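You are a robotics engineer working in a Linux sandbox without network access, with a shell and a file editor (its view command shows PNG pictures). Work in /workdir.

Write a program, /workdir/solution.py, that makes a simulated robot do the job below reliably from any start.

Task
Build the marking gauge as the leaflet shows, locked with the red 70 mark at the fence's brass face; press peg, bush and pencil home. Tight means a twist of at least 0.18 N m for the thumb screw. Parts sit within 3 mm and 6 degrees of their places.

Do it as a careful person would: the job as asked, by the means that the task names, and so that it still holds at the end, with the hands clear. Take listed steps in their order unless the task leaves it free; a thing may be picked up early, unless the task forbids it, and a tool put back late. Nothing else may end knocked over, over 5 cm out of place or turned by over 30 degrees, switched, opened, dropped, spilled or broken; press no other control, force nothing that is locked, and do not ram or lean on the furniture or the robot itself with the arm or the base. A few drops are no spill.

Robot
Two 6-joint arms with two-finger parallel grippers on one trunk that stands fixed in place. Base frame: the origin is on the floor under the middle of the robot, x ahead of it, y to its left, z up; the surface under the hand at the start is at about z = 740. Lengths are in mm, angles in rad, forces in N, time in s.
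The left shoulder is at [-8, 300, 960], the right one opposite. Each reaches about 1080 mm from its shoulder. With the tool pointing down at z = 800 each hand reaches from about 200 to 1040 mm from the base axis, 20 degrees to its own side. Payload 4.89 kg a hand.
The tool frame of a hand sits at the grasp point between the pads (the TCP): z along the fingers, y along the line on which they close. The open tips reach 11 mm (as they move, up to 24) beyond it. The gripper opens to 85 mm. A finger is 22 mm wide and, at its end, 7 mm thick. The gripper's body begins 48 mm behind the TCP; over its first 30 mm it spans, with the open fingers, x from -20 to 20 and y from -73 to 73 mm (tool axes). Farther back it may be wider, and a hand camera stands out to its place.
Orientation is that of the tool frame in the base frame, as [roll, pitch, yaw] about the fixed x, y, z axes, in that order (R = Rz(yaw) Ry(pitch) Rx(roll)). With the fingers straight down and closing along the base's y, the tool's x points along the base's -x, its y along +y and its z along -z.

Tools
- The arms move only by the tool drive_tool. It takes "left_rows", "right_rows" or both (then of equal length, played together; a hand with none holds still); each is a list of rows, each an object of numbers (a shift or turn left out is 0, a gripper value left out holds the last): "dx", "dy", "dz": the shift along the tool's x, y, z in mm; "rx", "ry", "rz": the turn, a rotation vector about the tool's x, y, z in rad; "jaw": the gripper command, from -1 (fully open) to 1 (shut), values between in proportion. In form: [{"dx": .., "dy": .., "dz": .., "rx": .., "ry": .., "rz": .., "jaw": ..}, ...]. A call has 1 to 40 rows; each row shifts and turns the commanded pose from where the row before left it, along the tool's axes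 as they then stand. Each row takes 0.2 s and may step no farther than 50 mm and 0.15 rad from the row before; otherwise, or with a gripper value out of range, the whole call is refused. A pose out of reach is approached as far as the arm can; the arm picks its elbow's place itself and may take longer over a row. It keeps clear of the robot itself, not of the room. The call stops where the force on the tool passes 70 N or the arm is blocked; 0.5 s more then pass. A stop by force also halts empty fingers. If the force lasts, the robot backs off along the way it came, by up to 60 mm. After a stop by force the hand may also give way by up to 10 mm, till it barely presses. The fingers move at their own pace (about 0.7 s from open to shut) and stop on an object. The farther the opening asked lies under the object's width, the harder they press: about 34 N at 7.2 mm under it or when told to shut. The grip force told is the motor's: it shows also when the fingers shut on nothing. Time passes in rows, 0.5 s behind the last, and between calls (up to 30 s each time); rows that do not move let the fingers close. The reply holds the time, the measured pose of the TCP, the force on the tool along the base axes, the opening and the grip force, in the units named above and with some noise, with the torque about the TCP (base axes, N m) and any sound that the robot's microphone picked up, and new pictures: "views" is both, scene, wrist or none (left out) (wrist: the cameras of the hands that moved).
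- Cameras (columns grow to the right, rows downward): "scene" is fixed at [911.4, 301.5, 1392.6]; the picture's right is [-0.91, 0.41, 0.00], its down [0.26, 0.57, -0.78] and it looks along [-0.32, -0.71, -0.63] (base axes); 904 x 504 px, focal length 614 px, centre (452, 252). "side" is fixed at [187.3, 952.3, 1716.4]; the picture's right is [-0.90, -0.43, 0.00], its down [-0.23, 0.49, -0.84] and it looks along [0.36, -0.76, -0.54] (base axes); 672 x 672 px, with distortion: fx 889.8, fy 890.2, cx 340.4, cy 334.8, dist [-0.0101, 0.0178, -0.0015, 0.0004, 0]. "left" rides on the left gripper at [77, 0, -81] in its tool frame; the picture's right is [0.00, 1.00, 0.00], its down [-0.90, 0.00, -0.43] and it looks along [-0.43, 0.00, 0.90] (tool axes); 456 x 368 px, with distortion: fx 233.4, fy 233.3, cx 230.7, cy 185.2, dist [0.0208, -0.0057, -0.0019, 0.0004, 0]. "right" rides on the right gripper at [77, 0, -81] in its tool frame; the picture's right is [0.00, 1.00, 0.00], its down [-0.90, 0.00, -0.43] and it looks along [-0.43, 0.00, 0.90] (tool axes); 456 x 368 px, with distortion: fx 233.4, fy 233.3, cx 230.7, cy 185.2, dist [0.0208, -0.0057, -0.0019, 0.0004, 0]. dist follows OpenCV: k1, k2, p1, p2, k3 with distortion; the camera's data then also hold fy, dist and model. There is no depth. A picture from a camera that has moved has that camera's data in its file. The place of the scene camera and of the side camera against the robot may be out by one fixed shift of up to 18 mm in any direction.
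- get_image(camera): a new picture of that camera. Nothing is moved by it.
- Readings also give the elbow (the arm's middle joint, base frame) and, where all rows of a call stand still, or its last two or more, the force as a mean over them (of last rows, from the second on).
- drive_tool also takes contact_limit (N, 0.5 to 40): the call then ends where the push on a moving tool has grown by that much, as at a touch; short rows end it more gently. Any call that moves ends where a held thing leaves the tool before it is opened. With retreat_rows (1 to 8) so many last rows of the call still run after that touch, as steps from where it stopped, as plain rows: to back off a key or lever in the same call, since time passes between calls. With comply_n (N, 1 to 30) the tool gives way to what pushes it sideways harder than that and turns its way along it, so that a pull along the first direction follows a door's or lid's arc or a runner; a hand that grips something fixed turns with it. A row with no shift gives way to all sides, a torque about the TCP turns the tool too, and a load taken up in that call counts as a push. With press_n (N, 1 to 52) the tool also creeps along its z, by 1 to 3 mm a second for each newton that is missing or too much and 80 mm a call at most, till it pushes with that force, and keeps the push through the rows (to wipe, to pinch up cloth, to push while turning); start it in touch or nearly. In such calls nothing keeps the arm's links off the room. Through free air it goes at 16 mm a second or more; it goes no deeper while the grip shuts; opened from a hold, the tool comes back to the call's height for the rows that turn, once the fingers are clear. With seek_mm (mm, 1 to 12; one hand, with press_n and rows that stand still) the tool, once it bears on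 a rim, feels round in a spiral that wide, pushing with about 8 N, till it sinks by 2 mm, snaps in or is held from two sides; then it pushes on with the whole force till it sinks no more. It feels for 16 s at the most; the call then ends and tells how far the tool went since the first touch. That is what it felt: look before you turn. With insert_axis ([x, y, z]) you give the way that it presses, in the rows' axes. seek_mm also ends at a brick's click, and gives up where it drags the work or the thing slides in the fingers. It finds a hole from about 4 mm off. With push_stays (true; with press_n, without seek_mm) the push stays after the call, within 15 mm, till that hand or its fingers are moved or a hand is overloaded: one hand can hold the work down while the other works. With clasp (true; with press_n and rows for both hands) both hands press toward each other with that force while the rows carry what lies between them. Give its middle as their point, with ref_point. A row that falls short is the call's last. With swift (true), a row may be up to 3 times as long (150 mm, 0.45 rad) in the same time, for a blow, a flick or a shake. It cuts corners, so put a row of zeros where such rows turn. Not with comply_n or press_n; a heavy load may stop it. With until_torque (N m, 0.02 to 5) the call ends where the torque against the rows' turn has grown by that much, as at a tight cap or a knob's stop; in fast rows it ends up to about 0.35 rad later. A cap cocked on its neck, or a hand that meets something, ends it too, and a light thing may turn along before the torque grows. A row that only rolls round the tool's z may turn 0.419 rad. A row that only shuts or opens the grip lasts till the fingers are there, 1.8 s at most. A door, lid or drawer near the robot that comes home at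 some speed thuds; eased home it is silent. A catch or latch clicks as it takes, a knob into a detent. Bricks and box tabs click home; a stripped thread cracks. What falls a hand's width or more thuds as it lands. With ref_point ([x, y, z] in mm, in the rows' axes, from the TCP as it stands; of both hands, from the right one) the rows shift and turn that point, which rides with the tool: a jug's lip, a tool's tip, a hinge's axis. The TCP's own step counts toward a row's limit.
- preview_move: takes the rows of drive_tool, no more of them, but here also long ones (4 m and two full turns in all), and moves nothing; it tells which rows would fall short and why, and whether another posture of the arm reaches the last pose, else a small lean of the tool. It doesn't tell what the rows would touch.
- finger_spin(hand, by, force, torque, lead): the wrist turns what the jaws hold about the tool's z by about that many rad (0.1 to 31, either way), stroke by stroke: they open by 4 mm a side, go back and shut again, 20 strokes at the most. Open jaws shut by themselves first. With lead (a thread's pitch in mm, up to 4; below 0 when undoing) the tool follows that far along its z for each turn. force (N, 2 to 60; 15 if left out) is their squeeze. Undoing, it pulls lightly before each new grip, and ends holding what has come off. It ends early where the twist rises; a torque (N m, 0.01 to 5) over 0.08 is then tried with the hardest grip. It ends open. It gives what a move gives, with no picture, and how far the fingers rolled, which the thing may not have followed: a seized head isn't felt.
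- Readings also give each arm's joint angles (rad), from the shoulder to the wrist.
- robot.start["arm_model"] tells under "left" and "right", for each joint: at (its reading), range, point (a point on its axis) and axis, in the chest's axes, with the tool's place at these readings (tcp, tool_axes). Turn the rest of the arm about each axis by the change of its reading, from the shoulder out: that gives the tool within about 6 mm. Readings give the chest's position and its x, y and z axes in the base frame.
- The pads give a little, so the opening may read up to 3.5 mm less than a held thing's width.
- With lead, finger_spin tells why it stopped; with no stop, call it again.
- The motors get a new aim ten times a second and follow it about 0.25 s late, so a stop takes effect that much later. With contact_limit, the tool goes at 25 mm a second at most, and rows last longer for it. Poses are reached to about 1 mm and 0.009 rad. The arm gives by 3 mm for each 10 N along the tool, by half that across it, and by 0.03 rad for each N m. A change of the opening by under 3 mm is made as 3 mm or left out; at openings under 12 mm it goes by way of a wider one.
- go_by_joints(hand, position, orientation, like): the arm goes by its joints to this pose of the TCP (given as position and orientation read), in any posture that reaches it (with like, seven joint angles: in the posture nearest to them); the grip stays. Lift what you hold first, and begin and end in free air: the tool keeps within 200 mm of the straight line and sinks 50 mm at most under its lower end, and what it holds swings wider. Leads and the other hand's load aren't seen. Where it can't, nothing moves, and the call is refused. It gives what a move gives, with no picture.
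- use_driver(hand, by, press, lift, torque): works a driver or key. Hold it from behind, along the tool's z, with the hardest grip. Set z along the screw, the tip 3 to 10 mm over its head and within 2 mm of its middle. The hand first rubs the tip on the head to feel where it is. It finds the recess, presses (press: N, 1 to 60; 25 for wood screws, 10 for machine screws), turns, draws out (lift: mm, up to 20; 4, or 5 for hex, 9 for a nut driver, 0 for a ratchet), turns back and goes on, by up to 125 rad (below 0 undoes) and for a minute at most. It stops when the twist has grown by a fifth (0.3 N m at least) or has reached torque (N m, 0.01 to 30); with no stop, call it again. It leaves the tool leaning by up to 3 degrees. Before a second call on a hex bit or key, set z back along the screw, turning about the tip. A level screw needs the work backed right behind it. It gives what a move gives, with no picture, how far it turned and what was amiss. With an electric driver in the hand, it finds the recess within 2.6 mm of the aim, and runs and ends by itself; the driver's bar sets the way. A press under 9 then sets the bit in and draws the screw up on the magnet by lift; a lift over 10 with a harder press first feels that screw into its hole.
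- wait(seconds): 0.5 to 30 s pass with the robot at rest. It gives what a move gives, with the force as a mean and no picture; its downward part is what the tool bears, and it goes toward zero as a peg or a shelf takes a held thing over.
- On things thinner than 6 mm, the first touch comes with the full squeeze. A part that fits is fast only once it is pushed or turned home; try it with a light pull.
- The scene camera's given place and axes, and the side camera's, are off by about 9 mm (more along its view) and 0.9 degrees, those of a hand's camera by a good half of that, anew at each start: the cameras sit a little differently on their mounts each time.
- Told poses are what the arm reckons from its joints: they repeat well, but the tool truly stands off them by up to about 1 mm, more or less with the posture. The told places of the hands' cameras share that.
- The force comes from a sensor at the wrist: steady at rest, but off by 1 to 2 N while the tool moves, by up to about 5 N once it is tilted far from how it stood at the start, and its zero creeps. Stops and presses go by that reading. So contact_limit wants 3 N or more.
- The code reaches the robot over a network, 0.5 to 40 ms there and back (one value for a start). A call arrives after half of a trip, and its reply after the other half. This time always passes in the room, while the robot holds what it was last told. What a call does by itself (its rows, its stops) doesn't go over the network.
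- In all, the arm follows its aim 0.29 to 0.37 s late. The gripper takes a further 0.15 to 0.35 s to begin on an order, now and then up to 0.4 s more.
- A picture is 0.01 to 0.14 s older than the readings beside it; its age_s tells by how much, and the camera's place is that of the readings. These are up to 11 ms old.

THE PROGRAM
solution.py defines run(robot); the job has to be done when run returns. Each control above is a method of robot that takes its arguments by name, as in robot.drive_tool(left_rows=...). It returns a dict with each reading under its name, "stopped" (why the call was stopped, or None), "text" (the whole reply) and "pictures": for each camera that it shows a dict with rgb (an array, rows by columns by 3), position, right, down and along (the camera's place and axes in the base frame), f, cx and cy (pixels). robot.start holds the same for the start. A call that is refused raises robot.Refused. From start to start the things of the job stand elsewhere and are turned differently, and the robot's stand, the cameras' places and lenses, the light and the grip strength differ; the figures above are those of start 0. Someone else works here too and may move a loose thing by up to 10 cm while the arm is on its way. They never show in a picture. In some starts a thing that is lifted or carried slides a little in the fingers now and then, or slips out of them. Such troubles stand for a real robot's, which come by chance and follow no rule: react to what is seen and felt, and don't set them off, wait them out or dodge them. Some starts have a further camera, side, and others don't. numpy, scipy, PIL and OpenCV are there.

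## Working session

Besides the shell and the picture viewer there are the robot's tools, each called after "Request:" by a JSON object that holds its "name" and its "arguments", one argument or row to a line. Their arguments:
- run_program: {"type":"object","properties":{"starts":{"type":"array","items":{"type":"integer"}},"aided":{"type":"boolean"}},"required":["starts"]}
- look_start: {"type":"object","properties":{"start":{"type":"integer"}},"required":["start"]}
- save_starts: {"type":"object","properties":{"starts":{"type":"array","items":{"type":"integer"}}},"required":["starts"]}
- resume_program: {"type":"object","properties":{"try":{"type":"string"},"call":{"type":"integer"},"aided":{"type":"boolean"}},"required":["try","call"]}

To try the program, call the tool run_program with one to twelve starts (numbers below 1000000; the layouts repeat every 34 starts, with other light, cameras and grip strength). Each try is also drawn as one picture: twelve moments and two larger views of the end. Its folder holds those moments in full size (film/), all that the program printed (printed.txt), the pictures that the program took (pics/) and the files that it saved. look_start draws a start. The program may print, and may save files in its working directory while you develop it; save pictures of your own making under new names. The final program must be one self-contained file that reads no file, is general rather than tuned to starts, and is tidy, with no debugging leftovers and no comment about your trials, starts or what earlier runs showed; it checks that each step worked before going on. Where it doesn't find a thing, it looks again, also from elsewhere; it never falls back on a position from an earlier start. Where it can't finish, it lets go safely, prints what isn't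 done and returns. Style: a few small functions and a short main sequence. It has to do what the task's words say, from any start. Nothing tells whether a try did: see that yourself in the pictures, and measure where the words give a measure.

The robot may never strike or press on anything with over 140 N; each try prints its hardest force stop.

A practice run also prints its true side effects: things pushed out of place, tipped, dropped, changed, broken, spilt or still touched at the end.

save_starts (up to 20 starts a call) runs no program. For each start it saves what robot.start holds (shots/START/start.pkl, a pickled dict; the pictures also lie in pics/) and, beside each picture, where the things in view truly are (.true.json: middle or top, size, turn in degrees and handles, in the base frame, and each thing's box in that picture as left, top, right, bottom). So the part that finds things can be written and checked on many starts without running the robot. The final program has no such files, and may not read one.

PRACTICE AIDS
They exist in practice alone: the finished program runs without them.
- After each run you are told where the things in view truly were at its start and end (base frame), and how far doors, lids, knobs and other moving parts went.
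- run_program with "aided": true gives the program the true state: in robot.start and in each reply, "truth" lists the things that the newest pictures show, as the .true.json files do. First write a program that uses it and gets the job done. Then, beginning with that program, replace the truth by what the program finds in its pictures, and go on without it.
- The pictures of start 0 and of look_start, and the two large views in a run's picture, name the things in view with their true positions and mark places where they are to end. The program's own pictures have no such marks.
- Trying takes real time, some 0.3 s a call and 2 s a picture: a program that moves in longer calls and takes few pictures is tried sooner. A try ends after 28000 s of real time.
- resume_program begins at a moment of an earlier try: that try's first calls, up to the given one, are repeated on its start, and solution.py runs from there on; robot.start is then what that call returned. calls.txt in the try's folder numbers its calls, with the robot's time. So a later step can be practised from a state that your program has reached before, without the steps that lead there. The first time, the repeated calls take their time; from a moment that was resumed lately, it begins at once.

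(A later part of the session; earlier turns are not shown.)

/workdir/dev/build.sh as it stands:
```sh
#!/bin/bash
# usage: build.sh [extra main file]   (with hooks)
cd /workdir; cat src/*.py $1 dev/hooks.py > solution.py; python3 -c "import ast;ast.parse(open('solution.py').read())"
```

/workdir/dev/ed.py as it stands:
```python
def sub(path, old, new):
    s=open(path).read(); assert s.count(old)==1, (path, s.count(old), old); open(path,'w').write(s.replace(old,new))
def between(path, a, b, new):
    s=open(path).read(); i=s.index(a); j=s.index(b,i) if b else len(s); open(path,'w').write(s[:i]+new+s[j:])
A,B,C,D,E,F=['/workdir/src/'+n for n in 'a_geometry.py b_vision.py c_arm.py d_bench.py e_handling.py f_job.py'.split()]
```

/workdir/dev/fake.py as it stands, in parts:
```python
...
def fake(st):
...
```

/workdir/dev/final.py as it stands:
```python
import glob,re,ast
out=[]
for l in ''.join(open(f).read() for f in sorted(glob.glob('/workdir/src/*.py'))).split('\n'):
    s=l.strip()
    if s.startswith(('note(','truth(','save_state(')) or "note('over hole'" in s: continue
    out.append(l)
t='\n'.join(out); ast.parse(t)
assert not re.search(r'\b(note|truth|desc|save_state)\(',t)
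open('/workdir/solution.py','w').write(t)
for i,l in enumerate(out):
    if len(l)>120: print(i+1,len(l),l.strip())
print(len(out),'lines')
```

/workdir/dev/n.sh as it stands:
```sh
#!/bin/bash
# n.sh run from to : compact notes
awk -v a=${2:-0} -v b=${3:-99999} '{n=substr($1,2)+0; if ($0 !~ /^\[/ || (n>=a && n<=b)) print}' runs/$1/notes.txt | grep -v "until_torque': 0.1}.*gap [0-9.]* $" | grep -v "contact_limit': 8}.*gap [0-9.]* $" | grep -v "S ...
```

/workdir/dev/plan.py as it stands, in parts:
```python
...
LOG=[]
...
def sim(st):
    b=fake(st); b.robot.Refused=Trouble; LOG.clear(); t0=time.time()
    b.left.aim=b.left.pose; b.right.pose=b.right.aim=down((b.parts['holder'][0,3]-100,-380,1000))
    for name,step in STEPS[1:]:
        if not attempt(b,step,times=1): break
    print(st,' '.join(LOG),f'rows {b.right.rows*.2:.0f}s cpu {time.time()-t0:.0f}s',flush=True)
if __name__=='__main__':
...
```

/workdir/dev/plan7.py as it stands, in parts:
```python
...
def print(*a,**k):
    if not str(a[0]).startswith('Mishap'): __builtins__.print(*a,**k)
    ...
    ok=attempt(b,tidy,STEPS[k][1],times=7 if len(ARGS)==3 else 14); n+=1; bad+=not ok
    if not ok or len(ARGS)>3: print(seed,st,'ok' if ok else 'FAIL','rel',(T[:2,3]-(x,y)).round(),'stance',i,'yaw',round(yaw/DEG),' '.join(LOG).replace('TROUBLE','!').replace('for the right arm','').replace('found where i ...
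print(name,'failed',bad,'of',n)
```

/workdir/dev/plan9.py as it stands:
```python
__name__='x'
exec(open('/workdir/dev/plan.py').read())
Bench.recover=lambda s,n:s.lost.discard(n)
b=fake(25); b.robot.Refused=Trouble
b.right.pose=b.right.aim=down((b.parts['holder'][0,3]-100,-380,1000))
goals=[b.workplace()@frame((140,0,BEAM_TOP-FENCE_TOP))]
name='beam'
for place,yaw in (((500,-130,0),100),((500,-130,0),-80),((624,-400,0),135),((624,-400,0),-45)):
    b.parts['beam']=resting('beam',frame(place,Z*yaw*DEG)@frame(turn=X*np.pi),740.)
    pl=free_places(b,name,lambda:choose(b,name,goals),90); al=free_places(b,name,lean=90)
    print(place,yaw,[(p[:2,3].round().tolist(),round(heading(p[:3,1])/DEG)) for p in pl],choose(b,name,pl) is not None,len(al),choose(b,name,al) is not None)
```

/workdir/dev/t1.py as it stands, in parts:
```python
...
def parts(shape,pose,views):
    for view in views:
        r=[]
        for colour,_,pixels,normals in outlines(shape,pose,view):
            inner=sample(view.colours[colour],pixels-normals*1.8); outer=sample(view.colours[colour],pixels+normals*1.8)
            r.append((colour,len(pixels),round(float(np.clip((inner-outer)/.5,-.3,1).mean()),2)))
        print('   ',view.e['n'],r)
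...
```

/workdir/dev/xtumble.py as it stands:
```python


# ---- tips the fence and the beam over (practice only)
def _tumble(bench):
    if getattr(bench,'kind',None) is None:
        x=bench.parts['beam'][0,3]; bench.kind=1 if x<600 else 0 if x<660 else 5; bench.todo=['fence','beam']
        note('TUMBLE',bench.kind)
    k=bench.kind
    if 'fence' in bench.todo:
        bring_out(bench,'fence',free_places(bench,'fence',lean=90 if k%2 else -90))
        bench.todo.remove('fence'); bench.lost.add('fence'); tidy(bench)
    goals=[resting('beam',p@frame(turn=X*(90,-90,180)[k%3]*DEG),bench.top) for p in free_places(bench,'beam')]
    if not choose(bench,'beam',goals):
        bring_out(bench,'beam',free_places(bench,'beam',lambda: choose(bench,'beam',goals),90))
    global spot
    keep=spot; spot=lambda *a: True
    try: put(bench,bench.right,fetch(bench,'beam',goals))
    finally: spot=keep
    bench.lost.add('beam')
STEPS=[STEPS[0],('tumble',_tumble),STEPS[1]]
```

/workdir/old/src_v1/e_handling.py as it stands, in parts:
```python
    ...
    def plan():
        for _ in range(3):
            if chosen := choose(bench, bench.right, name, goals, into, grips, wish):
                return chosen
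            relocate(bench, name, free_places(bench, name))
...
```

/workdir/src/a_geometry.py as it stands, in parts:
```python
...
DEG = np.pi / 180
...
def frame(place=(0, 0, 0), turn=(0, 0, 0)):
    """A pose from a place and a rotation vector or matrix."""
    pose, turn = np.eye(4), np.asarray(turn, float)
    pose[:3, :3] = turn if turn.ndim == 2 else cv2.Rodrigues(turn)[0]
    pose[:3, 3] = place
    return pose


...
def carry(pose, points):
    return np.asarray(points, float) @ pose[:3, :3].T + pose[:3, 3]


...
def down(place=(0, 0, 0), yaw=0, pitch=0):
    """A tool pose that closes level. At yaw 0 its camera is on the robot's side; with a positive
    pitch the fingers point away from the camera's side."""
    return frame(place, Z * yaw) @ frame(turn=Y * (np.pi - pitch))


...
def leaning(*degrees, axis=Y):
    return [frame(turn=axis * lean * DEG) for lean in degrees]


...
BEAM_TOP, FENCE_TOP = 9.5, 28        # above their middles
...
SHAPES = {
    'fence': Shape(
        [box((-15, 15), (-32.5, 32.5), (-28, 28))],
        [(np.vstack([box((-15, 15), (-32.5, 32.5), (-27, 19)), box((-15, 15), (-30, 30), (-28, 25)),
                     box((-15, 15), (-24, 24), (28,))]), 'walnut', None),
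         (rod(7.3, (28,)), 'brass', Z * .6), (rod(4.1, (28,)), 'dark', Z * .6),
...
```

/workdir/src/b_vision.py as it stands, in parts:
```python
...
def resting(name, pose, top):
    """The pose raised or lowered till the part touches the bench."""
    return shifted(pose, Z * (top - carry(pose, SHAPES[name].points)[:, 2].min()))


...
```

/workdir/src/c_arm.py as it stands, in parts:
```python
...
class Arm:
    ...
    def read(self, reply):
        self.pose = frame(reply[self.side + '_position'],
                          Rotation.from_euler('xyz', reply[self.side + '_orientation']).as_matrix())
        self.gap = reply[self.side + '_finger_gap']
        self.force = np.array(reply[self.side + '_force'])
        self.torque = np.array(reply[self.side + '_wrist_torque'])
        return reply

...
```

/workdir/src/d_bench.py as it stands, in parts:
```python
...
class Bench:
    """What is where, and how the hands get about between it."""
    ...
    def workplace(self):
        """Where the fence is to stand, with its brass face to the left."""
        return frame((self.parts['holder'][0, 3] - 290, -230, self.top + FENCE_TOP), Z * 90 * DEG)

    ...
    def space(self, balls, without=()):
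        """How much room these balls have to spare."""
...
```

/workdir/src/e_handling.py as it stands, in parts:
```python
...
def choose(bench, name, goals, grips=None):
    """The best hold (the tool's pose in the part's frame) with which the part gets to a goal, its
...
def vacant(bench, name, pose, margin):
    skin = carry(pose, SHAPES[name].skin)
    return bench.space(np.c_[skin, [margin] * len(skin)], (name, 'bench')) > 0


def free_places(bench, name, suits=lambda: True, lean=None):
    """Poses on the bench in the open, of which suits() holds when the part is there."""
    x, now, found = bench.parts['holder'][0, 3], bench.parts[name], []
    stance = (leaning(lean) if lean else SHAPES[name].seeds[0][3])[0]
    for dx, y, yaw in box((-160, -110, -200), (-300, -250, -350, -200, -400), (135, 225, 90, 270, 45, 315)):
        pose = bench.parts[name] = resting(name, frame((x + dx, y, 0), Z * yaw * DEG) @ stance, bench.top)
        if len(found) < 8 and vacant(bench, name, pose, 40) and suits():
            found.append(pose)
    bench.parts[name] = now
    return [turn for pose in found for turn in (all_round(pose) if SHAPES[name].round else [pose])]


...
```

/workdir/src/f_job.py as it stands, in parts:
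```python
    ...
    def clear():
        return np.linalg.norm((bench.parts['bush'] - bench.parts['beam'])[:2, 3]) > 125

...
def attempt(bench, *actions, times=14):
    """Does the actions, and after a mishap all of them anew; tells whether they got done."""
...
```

```bash
cd /workdir && export OMP_NUM_THREADS=1 && cat >> dev/plan9.py <<'EOF'
x=b.parts['holder'][0,3]; now=resting('beam',frame((500,-130,0),Z*100*DEG)@frame(turn=X*np.pi),740.)
for lean in (90,-90):
  for dx,y in itertools.product((-160,-110,-200),(-300,-250,-350,-200,-400)):
    s=''
    for yaw in range(0,360,45):
        pose=b.parts[name]=resting(name,frame((x+dx,y,0),Z*yaw*DEG)@leaning(lean)[0],740.)
        if not vacant(b,name,pose,40): s=''; break
        d=choose(b,name,goals) is not None; b.parts[name]=now; r=choose(b,name,[pose]) is not None
        s+=f' {yaw}:'+('D' if d else '-')+('R' if r else '-')
    if s: print(lean,dx,y,s,flush=True)
EOF
timeout 570 python3 dev/plan9.py | tail -n +5
```

```text
90 -160 -350  0:DR 45:D- 90:D- 135:D- 180:DR 225:-R 270:-R 315:-R
90 -160 -400  0:-R 45:D- 90:D- 135:D- 180:D- 225:-R 270:-R 315:-R
90 -200 -300  0:DR 45:DR 90:D- 135:D- 180:DR 225:DR 270:-R 315:-R
90 -200 -350  0:DR 45:D- 90:D- 135:D- 180:DR 225:-R 270:-R 315:-R
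90 -200 -400  0:-R 45:D- 90:D- 135:D- 180:D- 225:-R 270:-R 315:-R
-90 -160 -350  0:DR 45:-R 90:-R 135:-R 180:DR 225:D- 270:D- 315:D-
-90 -160 -400  0:D- 45:-R 90:-R 135:-R 180:-R 225:D- 270:D- 315:D-
-90 -200 -300  0:DR 45:DR 90:-R 135:-R 180:DR 225:DR 270:D- 315:D-
-90 -200 -350  0:DR 45:-R 90:-R 135:-R 180:DR 225:D- 270:D- 315:D-
-90 -200 -400  0:D- 45:-R 90:-R 135:-R 180:-R 225:D- 270:D- 315:D-
```

```bash
cd /workdir && export OMP_NUM_THREADS=1 && python3 - <<'EOF'
exec(open('dev/ed.py').read())
sub(E,"(135, 225, 90, 270, 45, 315)):","(135, 225, 90, 270, 45, 315, 180, 0)):")
sub(E,"if len(found) < 8 and","if len(found) < 12 and")
EOF
cat > dev/plan10.py <<'EOF'
# tumbled beam or fence anywhere
__name__='x'
ARGS=__import__('sys').argv[1:]; __import__('sys').argv[1:]=[]
exec(open('/workdir/dev/plan.py').read())
Bench.recover=lambda s,n:s.lost.discard(n)
def print(*a,**k):
    if not str(a[0]).startswith('Mishap'): __builtins__.print(*a,**k)
name=ARGS[0]; n=bad=0
for seed in (range(int(ARGS[1]),int(ARGS[2])) if len(ARGS)==3 else map(int,ARGS[2:])):
    g=np.random.default_rng(seed); st=seed%34; b=fake(st); b.robot.Refused=Trouble; x,y=b.parts['holder'][:2,3]
    b.right.pose=b.right.aim=down((x-100,-380,1000))
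    roll=g.choice([90,-90,180,0] if name=='beam' else [90,-90,0]); old=b.parts[name][:3,3]; new=carry(b.workplace(),(140 if name=='beam' else 0,0,0))
    if name=='fence' and g.random()<.7: b.parts['beam']=b.workplace()@frame((140,0,BEAM_TOP-FENCE_TOP))
    while True:
        p=old+(new-old)*g.random()+g.normal(0,30,3); yaw=g.uniform(0,6.3)
        T=resting(name,frame(p,Z*yaw)@frame(turn=(X if name=='beam' else Y)*roll*DEG),740.); sk=carry(T,SHAPES[name].skin)
        if b.space(np.c_[sk,np.zeros(len(sk))],('bench',name))>-1: break
    b.parts[name]=T; LOG.clear(); t0=time.time()
    ok=attempt(b,tidy,pass_beam,times=4); n+=1; bad+=not ok
    if not ok or len(ARGS)>3: print(seed,st,'ok' if ok else 'FAIL','rel',(T[:2,3]-(x,y)).round(),'roll',roll,'yaw',round(yaw/DEG),' '.join(LOG).replace('TROUBLE','!').replace('found where it can be gripped','grippable')[:130],f'cpu {time.time()-t0:.0f}',flush=True)
print(name,'failed',bad,'of',n)
EOF
(timeout 570 python3 dev/plan10.py beam 0 68 > /tmp/c1.txt 2>&1 & timeout 570 python3 dev/plan10.py fence 100 168 > /tmp/c2.txt 2>&1; wait); cat /tmp/c1.txt /tmp/c2.txt
```

```text
beam failed 0 of 68
112 10 FAIL rel [-264.  184.] roll 90 yaw 299 ! the fence is not grippable ! the fence is not grippable ! the fence is not grippable ! the fence is not grippable cpu 5
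113 11 FAIL rel [-213.  122.] roll 90 yaw 179 ! the fence is not grippable ! the fence is not grippable ! the fence is not grippable ! the fence is not grippable cpu 3
117 15 FAIL rel [-222.  189.] roll 90 yaw 252 ! the fence is not grippable ! the fence is not grippable ! the fence is not grippable ! the fence is not grippable cpu 5
126 24 FAIL rel [ 51. 258.] roll 90 yaw 295 beam(0,22) ! the fence is not grippable ! the fence is not grippable ! the fence is not grippable ! the fence is not grippable cpu 4
131 29 FAIL rel [-245.  349.] roll -90 yaw 252 ! the fence is not grippable ! the fence is not grippable ! the fence is not grippable ! the fence is not grippable cpu 4
144 8 FAIL rel [-127.   65.] roll 90 yaw 340 ! the fence is not grippable ! the fence is not grippable ! the fence is not grippable ! the fence is not grippable cpu 3
157 21 FAIL rel [-101.  203.] roll 90 yaw 10 beam(8,22) ! the fence is not grippable ! the fence is not grippable ! the fence is not grippable ! the fence is not grippable cpu 4
165 29 FAIL rel [-356.  348.] roll -90 yaw 361 ! the fence is not grippable ! the fence is not grippable ! the fence is not grippable ! the fence is not grippable cpu 3
fence failed 8 of 68
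```

```bash
cd /workdir && python3 - <<'EOF'
import glob,collections,os,re
c=collections.Counter()
for f in sorted(glob.glob('runs/*/printed.txt')):
    sol=os.path.dirname(f)+'/solution.py'
    if int(f.split('/')[1][:3])<25 or (os.path.exists(sol) and 'injected' in open(sol).read()): continue
    c.update(re.findall(r'the (\w+) has slipped',open(f).read()))
print(c)
EOF
```

```text
Counter({'bush': 36, 'beam': 33, 'screw': 18, 'peg': 13, 'pencil': 11, 'fence': 1})
```

```bash
cd /workdir && sed "s/bench.todo=\['fence','beam'\]/bench.todo=['beam']/" dev/xtumble.py > dev/xtumble2.py && dev/build.sh dev/xtumble2.py
```

```text
(no output)
```

Request:
{"name": "run_program", "arguments": {
  "starts": [25,59]
}}

```text
start 25: the program ran to its end; ended at 340 s after 197 calls; force stops 0; side effects: none; picture: runs/052_start25/film.png
truly, at the start (base frame, mm): gauge fence middle [619.0, -181.0, 768.0], turned 163.0 degrees; gauge beam middle [732.0, -116.0, 749.0], turned -123.0 degrees; thumb screw middle [695.0, -312.0, 753.0], turned 160.0 degrees; stop peg middle [785.0, -453.0, 775.0], turned -90.0 degrees; pencil bush middle [702.0, -379.0, 750.0], turned -62.0 degrees; pencil stub middle [784.0, -410.0, 786.0], turned -90.0 degrees; orange nail tin middle [650.0, 52.0, 769.0], turned -113.0 degrees; handle knob middle [580.0, 90.0, 751.0], turned -90.0 degrees; yellow nail tin middle [650.0, 130.0, 769.0], turned -130.0 degrees; black nail tin middle [728.0, 52.0, 769.0], turned -79.0 degrees; white nail tin middle [728.0, 130.0, 769.0], turned -96.0 degrees; blue nail tin middle [806.0, 52.0, 769.0], turned -45.0 degrees; red nail tin middle [806.0, 130.0, 769.0], turned -62.0 degrees
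truly, at the end (base frame, mm): gauge fence middle [494.0, -229.0, 768.0], turned 89.0 degrees; gauge beam middle [495.0, -228.0, 767.0], turned 89.0 degrees; thumb screw middle [695.0, -312.0, 753.0], turned 160.0 degrees; stop peg middle [785.0, -453.0, 775.0], turned -90.0 degrees; pencil bush middle [703.0, -378.0, 750.0], turned -12.0 degrees; pencil stub middle [784.0, -410.0, 786.0], turned -90.0 degrees; orange nail tin middle [650.0, 52.0, 769.0], turned -113.0 degrees; handle knob middle [580.0, 90.0, 751.0], turned -90.0 degrees; yellow nail tin middle [650.0, 130.0, 769.0], turned -130.0 degrees; black nail tin middle [728.0, 52.0, 769.0], turned -79.0 degrees; white nail tin middle [728.0, 130.0, 769.0], turned -96.0 degrees; blue nail tin middle [806.0, 52.0, 769.0], turned -45.0 degrees; red nail tin middle [806.0, 130.0, 769.0], turned -62.0 degrees
Mishap: the fence is not where it was.

start 59: the program ran to its end; ended at 327 s after 190 calls; force stops 0; side effects: none; picture: runs/052_start59/film.png
truly, at the start (base frame, mm): gauge fence middle [619.0, -181.0, 768.0], turned 163.0 degrees; gauge beam middle [732.0, -116.0, 749.0], turned -123.0 degrees; thumb screw middle [695.0, -312.0, 753.0], turned 160.0 degrees; stop peg middle [785.0, -453.0, 775.0], turned -90.0 degrees; pencil bush middle [702.0, -379.0, 750.0], turned -62.0 degrees; pencil stub middle [784.0, -410.0, 786.0], turned -90.0 degrees; orange nail tin middle [650.0, 52.0, 769.0], turned -113.0 degrees; handle knob middle [580.0, 90.0, 751.0], turned -90.0 degrees; yellow nail tin middle [650.0, 130.0, 769.0], turned -130.0 degrees; black nail tin middle [728.0, 52.0, 769.0], turned -79.0 degrees; white nail tin middle [728.0, 130.0, 769.0], turned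 -96.0 degrees; blue nail tin middle [806.0, 52.0, 769.0], turned -45.0 degrees; red nail tin middle [806.0, 130.0, 769.0], turned -62.0 degrees
truly, at the end (base frame, mm): gauge fence middle [494.0, -230.0, 768.0], turned 90.0 degrees; gauge beam middle [494.0, -231.0, 767.0], turned 90.0 degrees; thumb screw middle [695.0, -312.0, 753.0], turned 160.0 degrees; stop peg middle [785.0, -453.0, 775.0], turned -90.0 degrees; pencil bush middle [703.0, -378.0, 750.0], turned -12.0 degrees; pencil stub middle [784.0, -410.0, 786.0], turned -90.0 degrees; handle knob middle [580.0, 90.0, 751.0], turned -90.0 degrees; orange nail tin middle [650.0, 52.0, 769.0], turned -113.0 degrees; yellow nail tin middle [650.0, 130.0, 769.0], turned -130.0 degrees; black nail tin middle [728.0, 52.0, 769.0], turned -79.0 degrees; white nail tin middle [728.0, 130.0, 769.0], turned -96.0 degrees; blue nail tin middle [806.0, 52.0, 769.0], turned -45.0 degrees; red nail tin middle [806.0, 130.0, 769.0], turned -62.0 degrees
```

```bash
cd /workdir && W=130 dev/n.sh 052_start59 0 9999 | grep "take\|found beam\|STEP\|TROUBLE" | tail -12; python3 dev/final.py && cp solution.py old/solution_v9.py && rm -rf old/src_v9 && cp -r src old/src_v9; awk 'length>120' solution.py | wc -l
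```

```text
[0] STEP finding the parts
[57] found beam [ 731. -116.4 749.3] yaw -122.9 tilt 0 [0.98]
[57] STEP tumble
[57] take beam hold [-10. 0. 17.2] width 22 along [-2.7 -4.2 -8.7]
[74] take beam hold [ -7. 0. -15.5] width 22 along [-7.1 0. -7.1]
[85] STEP beam through the fence
[94] found beam [ 623.9 -400.6 749.3] yaw -44.7 tilt 0 [0.96]
[94] take beam hold [ -7. -0. -15.5] width 22 along [ 5. -5. -7.1]
[113] take beam hold [-7. 0. 15.5] width 22 along [-7.1 0. -7.1]
[127] take fence hold [-0. 0. 14.5] width 65 along [ -0. -0. -10.]
[146] take fence hold [0. 0. 9.5] width 65 along [ 0. 0. -10.]
[157] take beam hold [94.5 0. 14.5] width 22 along [-0. -7.9 -6.1]
1396 lines
0
```

Request:
{"name": "run_program", "arguments": {
  "starts": [206,207,208,209,210,211,212,213,214,215,216,217]
}}

```text
start 206: the program ran to its end; ended at 676 s after 425 calls; force stops 0; side effects: none; picture: runs/053_start206/film.png
truly, at the start (base frame, mm): gauge fence middle [795.0, -484.0, 768.0], turned -130.0 degrees; gauge beam middle [571.0, -265.0, 749.0], turned -175.0 degrees; thumb screw middle [724.0, -180.0, 753.0], turned 150.0 degrees; stop peg middle [735.0, -503.0, 775.0], turned -90.0 degrees; pencil bush middle [640.0, -145.0, 750.0], turned 8.0 degrees; pencil stub middle [734.0, -460.0, 786.0], turned -90.0 degrees; orange nail tin middle [600.0, 2.0, 769.0], turned -113.0 degrees; yellow nail tin middle [600.0, 80.0, 769.0], turned -130.0 degrees; black nail tin middle [678.0, 2.0, 769.0], turned -79.0 degrees; handle knob middle [530.0, 40.0, 751.0], turned -90.0 degrees; white nail tin middle [678.0, 80.0, 769.0], turned -96.0 degrees; blue nail tin middle [756.0, 2.0, 769.0], turned -45.0 degrees; red nail tin middle [756.0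, 80.0, 769.0], turned -62.0 degrees; tote floor middle [610.0, 270.0, 747.0], turned -90.0 degrees; long divider middle [735.0, 240.0, 764.0], turned -90.0 degrees
truly, at the end (base frame, mm): gauge fence middle [444.0, -233.0, 768.0], turned -91.0 degrees; gauge beam middle [444.0, -234.0, 767.0], turned -91.0 degrees; thumb screw middle [444.0, -233.0, 797.0], turned -125.0 degrees; stop peg middle [445.0, -149.0, 776.0], turned 28.0 degrees; pencil bush middle [443.0, -319.0, 773.0], turned 88.0 degrees; pencil stub middle [443.0, -319.0, 788.0], turned -84.0 degrees; handle knob middle [530.0, 40.0, 751.0], turned -90.0 degrees; orange nail tin middle [600.0, 2.0, 769.0], turned -113.0 degrees; yellow nail tin middle [600.0, 80.0, 769.0], turned -130.0 degrees; black nail tin middle [678.0, 2.0, 769.0], turned -79.0 degrees; white nail tin middle [678.0, 80.0, 769.0], turned -96.0 degrees; blue nail tin middle [756.0, 2.0, 769.0], turned -45.0 degrees; red nail tin middle [756.0, 80.0, 769.0], turned -62.0 degrees; tote floor middle [610.0, 270.0, 747.0], turned -90.0 degrees
Mishap: the beam is not in the fingers.
Mishap: the bush has slipped out of the fingers.
Mishap: the bush has slipped out of the fingers.

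start 207: the program ran to its end; ended at 592 s after 369 calls; force stops 0; side effects: none; picture: runs/053_start207/film.png
truly, at the start (base frame, mm): gauge fence middle [561.0, -317.0, 768.0], turned -146.0 degrees; gauge beam middle [707.0, -184.0, 749.0], turned -103.0 degrees; thumb screw middle [717.0, -586.0, 753.0], turned -76.0 degrees; stop peg middle [735.0, -503.0, 775.0], turned -90.0 degrees; pencil bush middle [716.0, -110.0, 768.0], turned 178.0 degrees; pencil stub middle [734.0, -460.0, 786.0], turned -90.0 degrees; orange nail tin middle [600.0, 2.0, 769.0], turned -113.0 degrees; handle knob middle [530.0, 40.0, 751.0], turned -90.0 degrees; yellow nail tin middle [600.0, 80.0, 769.0], turned -130.0 degrees; black nail tin middle [678.0, 2.0, 769.0], turned -79.0 degrees; white nail tin middle [678.0, 80.0, 769.0], turned -96.0 degrees; blue nail tin middle [756.0, 2.0, 769.0], turned -45.0 degrees
truly, at the end (base frame, mm): gauge fence middle [444.0, -231.0, 768.0], turned -90.0 degrees; gauge beam middle [444.0, -231.0, 767.0], turned -90.0 degrees; thumb screw middle [444.0, -231.0, 797.0], turned -79.0 degrees; stop peg middle [444.0, -146.0, 776.0], turned 29.0 degrees; pencil bush middle [444.0, -316.0, 773.0], turned 148.0 degrees; pencil stub middle [444.0, -316.0, 788.0], turned 12.0 degrees; handle knob middle [530.0, 40.0, 751.0], turned -90.0 degrees; orange nail tin middle [600.0, 2.0, 769.0], turned -113.0 degrees; yellow nail tin middle [600.0, 80.0, 769.0], turned -130.0 degrees; black nail tin middle [678.0, 2.0, 769.0], turned -79.0 degrees; white nail tin middle [678.0, 80.0, 769.0], turned -96.0 degrees; blue nail tin middle [756.0, 2.0, 769.0], turned -45.0 degrees; red nail tin middle [756.0,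 80.0, 769.0], turned -62.0 degrees; tote floor middle [610.0, 270.0, 747.0], turned -90.0 degrees

start 208: the program ran to its end; ended at 752 s after 504 calls; force stops 0; side effects: none; picture: runs/053_start208/film.png
truly, at the start (base frame, mm): gauge fence middle [697.0, -151.0, 768.0], turned 100.0 degrees; gauge beam middle [630.0, -421.0, 749.0], turned -30.0 degrees; thumb screw middle [747.0, -243.0, 753.0], turned -28.0 degrees; stop peg middle [785.0, -503.0, 775.0], turned -90.0 degrees; pencil bush middle [844.0, -250.0, 750.0], turned -80.0 degrees; pencil stub middle [784.0, -461.0, 786.0], turned -90.0 degrees; yellow nail tin middle [650.0, 80.0, 769.0], turned -130.0 degrees; handle knob middle [580.0, 40.0, 751.0], turned -90.0 degrees; orange nail tin middle [650.0, 2.0, 769.0], turned -113.0 degrees; white nail tin middle [728.0, 80.0, 769.0], turned -96.0 degrees; black nail tin middle [728.0, 2.0, 769.0], turned -79.0 degrees; tote floor middle [660.0, 270.0, 747.0], turned -90.0 degrees; red nail tin middle [806.0, 80.0, 769.0], turned -62.0 degrees; long divider middle [785.0, 240.0, 764.0], turned -90.0 degrees; blue nail tin middle [806.0, 2.0, 769.0], turned -45.0 degrees; tote side middle [825.0, 240.0, 764.0], turned -90.0 degrees
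truly, at the end (base frame, mm): gauge fence middle [493.0, -230.0, 768.0], turned -91.0 degrees; gauge beam middle [493.0, -230.0, 767.0], turned -91.0 degrees; thumb screw middle [493.0, -230.0, 797.0], turned -155.0 degrees; stop peg middle [494.0, -145.0, 776.0], turned 30.0 degrees; pencil bush middle [491.0, -315.0, 773.0], turned 18.0 degrees; pencil stub middle [491.0, -315.0, 788.0], turned -174.0 degrees; handle knob middle [580.0, 40.0, 751.0], turned -90.0 degrees; orange nail tin middle [650.0, 2.0, 769.0], turned -113.0 degrees; yellow nail tin middle [650.0, 80.0, 769.0], turned -130.0 degrees; black nail tin middle [728.0, 2.0, 769.0], turned -79.0 degrees; white nail tin middle [728.0, 80.0, 769.0], turned -96.0 degrees; blue nail tin middle [806.0, 2.0, 769.0], turned -45.0 degrees; red nail tin middle [806.0, 80.0, 769.0], turned -62.0 degrees; tote floor middle [660.0, 270.0, 747.0], turned -90.0 degrees
Mishap: the beam has slipped out of the fingers.
Mishap: the screw has slipped out of the fingers.
Mishap: the screw has slipped out of the fingers.
Mishap: the screw has slipped out of the fingers.
Mishap: the bush has slipped out of the fingers.

start 209: the program ran to its end; ended at 703 s after 412 calls; force stops 0; side effects: none; picture: runs/053_start209/film.png
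truly, at the start (base frame, mm): gauge fence middle [653.0, -180.0, 768.0], turned -65.0 degrees; gauge beam middle [763.0, -161.0, 749.0], turned 72.0 degrees; thumb screw middle [628.0, -415.0, 753.0], turned -15.0 degrees; stop peg middle [735.0, -453.0, 775.0], turned -90.0 degrees; pencil bush middle [757.0, -96.0, 754.0], turned 157.0 degrees; pencil stub middle [734.0, -411.0, 786.0], turned -90.0 degrees; orange nail tin middle [600.0, 52.0, 769.0], turned -113.0 degrees; yellow nail tin middle [600.0, 130.0, 769.0], turned -130.0 degrees; handle knob middle [530.0, 90.0, 751.0], turned -90.0 degrees; black nail tin middle [678.0, 52.0, 769.0], turned -79.0 degrees; white nail tin middle [678.0, 130.0, 769.0], turned -96.0 degrees; blue nail tin middle [756.0, 52.0, 769.0], turned -45.0 degrees; red nail tin middle [756.0, 130.0, 769.0], turned -62.0 degrees; tote floor middle [610.0, 320.0, 747.0], turned -90.0 degrees; long divider middle [735.0, 290.0, 764.0], turned -90.0 degrees; tote side middle [775.0, 290.0, 764.0], turned -90.0 degrees
truly, at the end (base frame, mm): gauge fence middle [442.0, -230.0, 768.0], turned -90.0 degrees; gauge beam middle [442.0, -230.0, 767.0], turned -90.0 degrees; thumb screw middle [442.0, -230.0, 797.0], turned -34.0 degrees; stop peg middle [442.0, -145.0, 776.0], turned 31.0 degrees; pencil bush middle [443.0, -315.0, 773.0], turned 18.0 degrees; pencil stub middle [443.0, -315.0, 788.0], turned -175.0 degrees; handle knob middle [530.0, 90.0, 751.0], turned -90.0 degrees; orange nail tin middle [600.0, 52.0, 769.0], turned -113.0 degrees; yellow nail tin middle [600.0, 130.0, 769.0], turned -130.0 degrees; black nail tin middle [678.0, 52.0, 769.0], turned -79.0 degrees; white nail tin middle [678.0, 130.0, 769.0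], turned -96.0 degrees; blue nail tin middle [756.0, 52.0, 769.0], turned -45.0 degrees; red nail tin middle [756.0, 130.0, 769.0], turned -62.0 degrees
Mishap: the bush has slipped out of the fingers.

start 210: the program ran to its end; ended at 586 s after 351 calls; force stops 0; side effects: none; picture: runs/053_start210/film.png
truly, at the start (base frame, mm): gauge fence middle [781.0, -564.0, 768.0], turned -81.0 degrees; gauge beam middle [643.0, -158.0, 749.0], turned -95.0 degrees; thumb screw middle [524.0, -352.0, 753.0], turned -80.0 degrees; stop peg middle [735.0, -503.0, 775.0], turned -90.0 degrees; pencil bush middle [601.0, -397.0, 750.0], turned -150.0 degrees; pencil stub middle [734.0, -460.0, 786.0], turned -90.0 degrees; orange nail tin middle [600.0, 2.0, 769.0], turned -113.0 degrees; handle knob middle [530.0, 40.0, 751.0], turned -90.0 degrees; yellow nail tin middle [600.0, 80.0, 769.0], turned -130.0 degrees; black nail tin middle [678.0, 2.0, 769.0], turned -79.0 degrees; white nail tin middle [678.0, 80.0, 769.0], turned -96.0 degrees; blue nail tin middle [756.0, 2.0, 769.0], turned -45.0 degrees; red nail tin middle [756.0, 80.0, 769.0], turned -62.0 degrees
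truly, at the end (base frame, mm): gauge fence middle [447.0, -235.0, 768.0], turned -90.0 degrees; gauge beam middle [447.0, -235.0, 767.0], turned -89.0 degrees; thumb screw middle [447.0, -235.0, 797.0], turned -123.0 degrees; stop peg middle [446.0, -150.0, 776.0], turned 30.0 degrees; pencil bush middle [448.0, -320.0, 773.0], turned 134.0 degrees; pencil stub middle [448.0, -320.0, 788.0], turned -67.0 degrees; handle knob middle [530.0, 40.0, 751.0], turned -90.0 degrees; orange nail tin middle [600.0, 2.0, 769.0], turned -113.0 degrees; yellow nail tin middle [600.0, 80.0, 769.0], turned -130.0 degrees; black nail tin middle [678.0, 2.0, 769.0], turned -79.0 degrees; white nail tin middle [678.0, 80.0, 769.0], turned -96.0 degrees; blue nail tin middle [756.0, 2.0, 769.0], turned -45.0 degrees; red nail tin middle [756.0, 80.0, 769.0], turned -62.0 degrees; tote floor middle [610.0, 270.0, 747.0], turned -90.0 degrees

start 211: the program ran to its end; ended at 572 s after 366 calls; force stops 0; side effects: none; picture: runs/053_start211/film.png
truly, at the start (base frame, mm): gauge fence middle [610.0, -375.0, 768.0], turned 67.0 degrees; gauge beam middle [767.0, -214.0, 749.0], turned 68.0 degrees; thumb screw middle [672.0, -299.0, 753.0], turned 148.0 degrees; stop peg middle [785.0, -453.0, 775.0], turned -90.0 degrees; pencil bush middle [849.0, -190.0, 750.0], turned -144.0 degrees; pencil stub middle [784.0, -410.0, 786.0], turned -90.0 degrees; orange nail tin middle [650.0, 52.0, 769.0], turned -113.0 degrees; black nail tin middle [728.0, 52.0, 769.0], turned -79.0 degrees; yellow nail tin middle [650.0, 130.0, 769.0], turned -130.0 degrees; handle knob middle [580.0, 90.0, 751.0], turned -90.0 degrees; white nail tin middle [728.0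, 130.0, 769.0], turned -96.0 degrees; blue nail tin middle [806.0, 52.0, 769.0], turned -45.0 degrees; red nail tin middle [806.0, 130.0, 769.0], turned -62.0 degrees; long divider middle [785.0, 290.0, 764.0], turned -90.0 degrees; tote floor middle [660.0, 320.0, 747.0], turned -90.0 degrees; tote side middle [825.0, 290.0, 764.0], turned -90.0 degrees
truly, at the end (base frame, mm): gauge fence middle [493.0, -230.0, 768.0], turned -91.0 degrees; gauge beam middle [493.0, -230.0, 767.0], turned -90.0 degrees; thumb screw middle [493.0, -230.0, 797.0], turned 127.0 degrees; stop peg middle [493.0, -145.0, 776.0], turned 32.0 degrees; pencil bush middle [492.0, -315.0, 773.0], turned 148.0 degrees; pencil stub middle [492.0, -315.0, 788.0], turned -178.0 degrees; handle knob middle [580.0, 90.0, 751.0], turned -90.0 degrees; orange nail tin middle [650.0, 52.0, 769.0], turned -113.0 degrees; yellow nail tin middle [650.0, 130.0, 769.0], turned -130.0 degrees; black nail tin middle [728.0, 52.0, 769.0], turned -79.0 degrees; white nail tin middle [728.0, 130.0, 769.0], turned -96.0 degrees; blue nail tin middle [806.0, 52.0, 769.0], turned -45.0 degrees

start 212: the program ran to its end; ended at 618 s after 413 calls; force stops 0; side effects: none; picture: runs/053_start212/film.png
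truly, at the start (base frame, mm): gauge fence middle [747.0, -534.0, 768.0], turned 169.0 degrees; gauge beam middle [874.0, -501.0, 749.0], turned 87.0 degrees; thumb screw middle [772.0, -250.0, 753.0], turned -50.0 degrees; stop peg middle [835.0, -503.0, 775.0], turned -90.0 degrees; pencil bush middle [771.0, -431.0, 750.0], turned -175.0 degrees; pencil stub middle [834.0, -460.0, 786.0], turned -90.0 degrees; handle knob middle [630.0, 40.0, 751.0], turned -90.0 degrees
truly, at the end (base frame, mm): gauge fence middle [542.0, -231.0, 768.0], turned -92.0 degrees; gauge beam middle [542.0, -231.0, 767.0], turned -91.0 degrees; thumb screw middle [542.0, -231.0, 797.0], turned 152.0 degrees; stop peg middle [543.0, -146.0, 776.0], turned 29.0 degrees; pencil bush middle [540.0, -316.0, 773.0], turned 163.0 degrees; pencil stub middle [540.0, -316.0, 788.0], turned 171.0 degrees; handle knob middle [630.0, 40.0, 751.0], turned -90.0 degrees; orange nail tin middle [700.0, 2.0, 769.0], turned -113.0 degrees; yellow nail tin middle [700.0, 80.0, 769.0], turned -130.0 degrees; black nail tin middle [778.0, 2.0, 769.0], turned -79.0 degrees; white nail tin middle [778.0, 80.0, 769.0], turned -96.0 degrees; blue nail tin middle [856.0, 2.0, 769.0], turned -45.0 degrees; red nail tin middle [856.0, 80.0, 769.0], turned -62.0 degrees; tote floor middle [710.0, 270.0, 747.0], turned -90.0 degrees
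Mishap: the bush has slipped out of the fingers.

start 213: the program ran to its end; ended at 555 s after 351 calls; force stops 0; side effects: none; picture: runs/053_start213/film.png
truly, at the start (base frame, mm): gauge fence middle [780.0, -130.0, 768.0], turned 9.0 degrees; gauge beam middle [674.0, -186.0, 749.0], turned -112.0 degrees; thumb screw middle [569.0, -264.0, 753.0], turned -156.0 degrees; stop peg middle [785.0, -453.0, 775.0], turned -90.0 degrees; pencil bush middle [741.0, -309.0, 750.0], turned 0.0 degrees; pencil stub middle [784.0, -410.0, 786.0], turned -90.0 degrees; yellow nail tin middle [650.0, 130.0, 769.0], turned -130.0 degrees; orange nail tin middle [650.0, 52.0, 769.0], turned -113.0 degrees; handle knob middle [580.0, 90.0, 751.0], turned -90.0 degrees; white nail tin middle [728.0, 130.0, 769.0], turned -96.0 degrees; black nail tin middle [728.0, 52.0, 769.0], turned -79.0 degrees; red nail tin middle [806.0, 130.0, 769.0], turned -62.0 degrees; blue nail tin middle [806.0, 52.0, 769.0], turned -45.0 degrees; tote floor middle [660.0, 320.0, 747.0], turned -90.0 degrees
truly, at the end (base frame, mm): gauge fence middle [491.0, -232.0, 768.0], turned -90.0 degrees; gauge beam middle [491.0, -233.0, 767.0], turned -89.0 degrees; thumb screw middle [491.0, -232.0, 797.0], turned -137.0 degrees; stop peg middle [490.0, -148.0, 776.0], turned 30.0 degrees; pencil bush middle [492.0, -318.0, 773.0], turned -15.0 degrees; pencil stub middle [492.0, -318.0, 788.0], turned -170.0 degrees; handle knob middle [580.0, 90.0, 751.0], turned -90.0 degrees; orange nail tin middle [650.0, 52.0, 769.0], turned -113.0 degrees; yellow nail tin middle [650.0, 130.0, 769.0], turned -130.0 degrees; black nail tin middle [728.0, 52.0, 769.0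], turned -79.0 degrees; white nail tin middle [728.0, 130.0, 769.0], turned -96.0 degrees; blue nail tin middle [806.0, 52.0, 769.0], turned -45.0 degrees; red nail tin middle [806.0, 130.0, 769.0], turned -62.0 degrees
Mishap: the screw is not where it was.

start 214: the program ran to its end; ended at 542 s after 350 calls; force stops 0; side effects: none; picture: runs/053_start214/film.png
truly, at the start (base frame, mm): gauge fence middle [592.0, -285.0, 768.0], turned -178.0 degrees; gauge beam middle [721.0, -329.0, 749.0], turned 85.0 degrees; thumb screw middle [643.0, -345.0, 753.0], turned -93.0 degrees; stop peg middle [785.0, -453.0, 775.0], turned -90.0 degrees; pencil bush middle [780.0, -261.0, 750.0], turned -47.0 degrees; pencil stub middle [784.0, -410.0, 786.0], turned -90.0 degrees; orange nail tin middle [650.0, 52.0, 769.0], turned -113.0 degrees; handle knob middle [580.0, 90.0, 751.0], turned -90.0 degrees; yellow nail tin middle [650.0, 130.0, 769.0], turned -130.0 degrees; black nail tin middle [728.0, 52.0, 769.0], turned -79.0 degrees
truly, at the end (base frame, mm): gauge fence middle [492.0, -231.0, 768.0], turned -89.0 degrees; gauge beam middle [492.0, -232.0, 767.0], turned -89.0 degrees; thumb screw middle [492.0, -231.0, 797.0], turned 129.0 degrees; stop peg middle [491.0, -147.0, 776.0], turned 30.0 degrees; pencil bush middle [494.0, -317.0, 773.0], turned 107.0 degrees; pencil stub middle [494.0, -317.0, 788.0], turned -175.0 degrees; handle knob middle [580.0, 90.0, 751.0], turned -90.0 degrees; orange nail tin middle [650.0, 52.0, 769.0], turned -113.0 degrees; yellow nail tin middle [650.0, 130.0, 769.0], turned -130.0 degrees; white nail tin middle [728.0, 130.0, 769.0], turned -96.0 degrees; blue nail tin middle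 [806.0, 52.0, 769.0], turned -45.0 degrees; red nail tin middle [806.0, 130.0, 769.0], turned -62.0 degrees

start 215: the program ran to its end; ended at 1019 s after 660 calls; force stops 0; side effects: none; picture: runs/053_start215/film.png
truly, at the start (base frame, mm): gauge fence middle [613.0, -558.0, 768.0], turned 137.0 degrees; gauge beam middle [566.0, -407.0, 749.0], turned 140.0 degrees; thumb screw middle [635.0, -283.0, 753.0], turned 66.0 degrees; stop peg middle [735.0, -603.0, 775.0], turned -90.0 degrees; pencil bush middle [775.0, -433.0, 750.0], turned -115.0 degrees; pencil stub middle [734.0, -560.0, 786.0], turned -90.0 degrees; yellow nail tin middle [600.0, -20.0, 769.0], turned -130.0 degrees; orange nail tin middle [600.0, -98.0, 769.0], turned -113.0 degrees; white nail tin middle [678.0, -20.0, 769.0], turned -96.0 degrees; handle knob middle [530.0, -60.0, 751.0], turned -90.0 degrees; black nail tin middle [678.0, -98.0, 769.0], turned -79.0 degrees; red nail tin middle [756.0, -20.0, 769.0], turned -62.0 degrees; tote floor middle [610.0, 170.0, 747.0], turned -90.0 degrees; blue nail tin middle [756.0, -98.0, 769.0], turned -45.0 degrees; long divider middle [735.0, 140.0, 764.0], turned -90.0 degrees; tote side middle [775.0, 140.0, 764.0], turned -90.0 degrees
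truly, at the end (base frame, mm): gauge fence middle [442.0, -263.0, 768.0], turned -91.0 degrees; gauge beam middle [442.0, -263.0, 767.0], turned -91.0 degrees; thumb screw middle [442.0, -263.0, 797.0], turned -31.0 degrees; stop peg middle [443.0, -178.0, 776.0], turned 50.0 degrees; pencil bush middle [441.0, -348.0, 773.0], turned 130.0 degrees; pencil stub middle [441.0, -348.0, 788.0], turned -121.0 degrees; handle knob middle [530.0, -60.0, 751.0], turned -90.0 degrees; orange nail tin middle [600.0, -98.0, 769.0], turned -113.0 degrees; yellow nail tin middle [600.0, -20.0, 769.0], turned -130.0 degrees; black nail tin middle [678.0, -98.0, 769.0], turned -79.0 degrees; white nail tin middle [678.0, -20.0, 769.0], turned -96.0 degrees; blue nail tin middle [756.0, -98.0, 769.0], turned -45.0 degrees; red nail tin middle [756.0, -20.0, 769.0], turned -62.0 degrees; tote floor middle [610.0, 170.0, 747.0], turned -90.0 degrees; long divider middle [735.0, 140.0, 764.0], turned -90.0 degrees; tote side middle [775.0, 140.0, 764.0], turned -90.0 degrees
Mishap: the fence has slipped out of the fingers.
Mishap: the screw has slipped out of the fingers.
Mishap: the screw is not in the fingers.
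Mishap: the screw is not in its hole.
Mishap: the screw is not in its hole.
Mishap: the screw does not go into its hole.
Mishap: the bush is not in the fingers.

start 216: the program ran to its end; ended at 600 s after 382 calls; force stops 0; side effects: none; picture: runs/053_start216/film.png
truly, at the start (base frame, mm): gauge fence middle [561.0, -361.0, 768.0], turned 92.0 degrees; gauge beam middle [691.0, -191.0, 749.0], turned 140.0 degrees; thumb screw middle [779.0, -338.0, 753.0], turned 24.0 degrees; stop peg middle [785.0, -553.0, 775.0], turned -90.0 degrees; pencil bush middle [848.0, -503.0, 750.0], turned -142.0 degrees; pencil stub middle [784.0, -510.0, 786.0], turned -90.0 degrees; orange nail tin middle [650.0, -48.0, 769.0], turned -113.0 degrees; yellow nail tin middle [650.0, 30.0, 769.0], turned -130.0 degrees; handle knob middle [580.0, -10.0, 751.0], turned -90.0 degrees; black nail tin middle [728.0, -48.0, 769.0], turned -79.0 degrees; white nail tin middle [728.0, 30.0, 769.0], turned -96.0 degrees; blue nail tin middle [806.0, -48.0, 769.0], turned -45.0 degrees; red nail tin middle [806.0, 30.0, 769.0], turned -62.0 degrees; tote floor middle [660.0, 220.0, 747.0], turned -90.0 degrees; long divider middle [785.0, 190.0, 764.0], turned -90.0 degrees
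truly, at the end (base frame, mm): gauge fence middle [491.0, -231.0, 768.0], turned -90.0 degrees; gauge beam middle [491.0, -232.0, 767.0], turned -89.0 degrees; thumb screw middle [491.0, -231.0, 797.0], turned 127.0 degrees; stop peg middle [490.0, -147.0, 776.0], turned 15.0 degrees; pencil bush middle [493.0, -317.0, 773.0], turned -45.0 degrees; pencil stub middle [493.0, -317.0, 788.0], turned -81.0 degrees; handle knob middle [580.0, -10.0, 751.0], turned -90.0 degrees; orange nail tin middle [650.0, -48.0, 769.0], turned -113.0 degrees; yellow nail tin middle [650.0, 30.0, 769.0], turned -130.0 degrees; black nail tin middle [728.0, -48.0, 769.0], turned -79.0 degrees; white nail tin middle [728.0, 30.0, 769.0], turned -96.0 degrees; blue nail tin middle [806.0, -48.0, 769.0], turned -45.0 degrees; red nail tin middle [806.0, 30.0, 769.0], turned -62.0 degrees; tote floor middle [660.0, 220.0, 747.0], turned -90.0 degrees; long divider middle [785.0, 190.0, 764.0], turned -90.0 degrees
Mishap: the bush is not in the fingers.

start 217: the program ran to its end; ended at 618 s after 399 calls; force stops 0; side effects: none; picture: runs/053_start217/film.png
truly, at the start (base frame, mm): gauge fence middle [683.0, -345.0, 768.0], turned -41.0 degrees; gauge beam middle [694.0, -186.0, 749.0], turned -100.0 degrees; thumb screw middle [799.0, -417.0, 753.0], turned -60.0 degrees; stop peg middle [735.0, -503.0, 775.0], turned -90.0 degrees; pencil bush middle [816.0, -270.0, 750.0], turned -63.0 degrees; pencil stub middle [734.0, -460.0, 786.0], turned -90.0 degrees; orange nail tin middle [600.0, 2.0, 769.0], turned -113.0 degrees; yellow nail tin middle [600.0, 80.0, 769.0], turned -130.0 degrees; handle knob middle [530.0, 40.0, 751.0], turned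 -90.0 degrees; black nail tin middle [678.0, 2.0, 769.0], turned -79.0 degrees; white nail tin middle [678.0, 80.0, 769.0], turned -96.0 degrees; blue nail tin middle [756.0, 2.0, 769.0], turned -45.0 degrees; red nail tin middle [756.0, 80.0, 769.0], turned -62.0 degrees; tote floor middle [610.0, 270.0, 747.0], turned -90.0 degrees; long divider middle [735.0, 240.0, 764.0], turned -90.0 degrees; tote side middle [775.0, 240.0, 764.0], turned -90.0 degrees
truly, at the end (base frame, mm): gauge fence middle [447.0, -232.0, 768.0], turned -89.0 degrees; gauge beam middle [447.0, -232.0, 767.0], turned -89.0 degrees; thumb screw middle [447.0, -232.0, 797.0], turned -122.0 degrees; stop peg middle [446.0, -147.0, 776.0], turned 32.0 degrees; pencil bush middle [449.0, -317.0, 773.0], turned 149.0 degrees; pencil stub middle [449.0, -317.0, 788.0], turned -104.0 degrees; orange nail tin middle [600.0, 2.0, 769.0], turned -113.0 degrees; yellow nail tin middle [600.0, 80.0, 769.0], turned -130.0 degrees; black nail tin middle [678.0, 2.0, 769.0], turned -79.0 degrees; white nail tin middle [678.0, 80.0, 769.0], turned -96.0 degrees; blue nail tin middle [756.0, 2.0, 769.0], turned -45.0 degrees; red nail tin middle [756.0, 80.0, 769.0], turned -62.0 degrees; tote floor middle [610.0, 270.0, 747.0], turned -90.0 degrees
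Mishap: the fence is not where it was.
```

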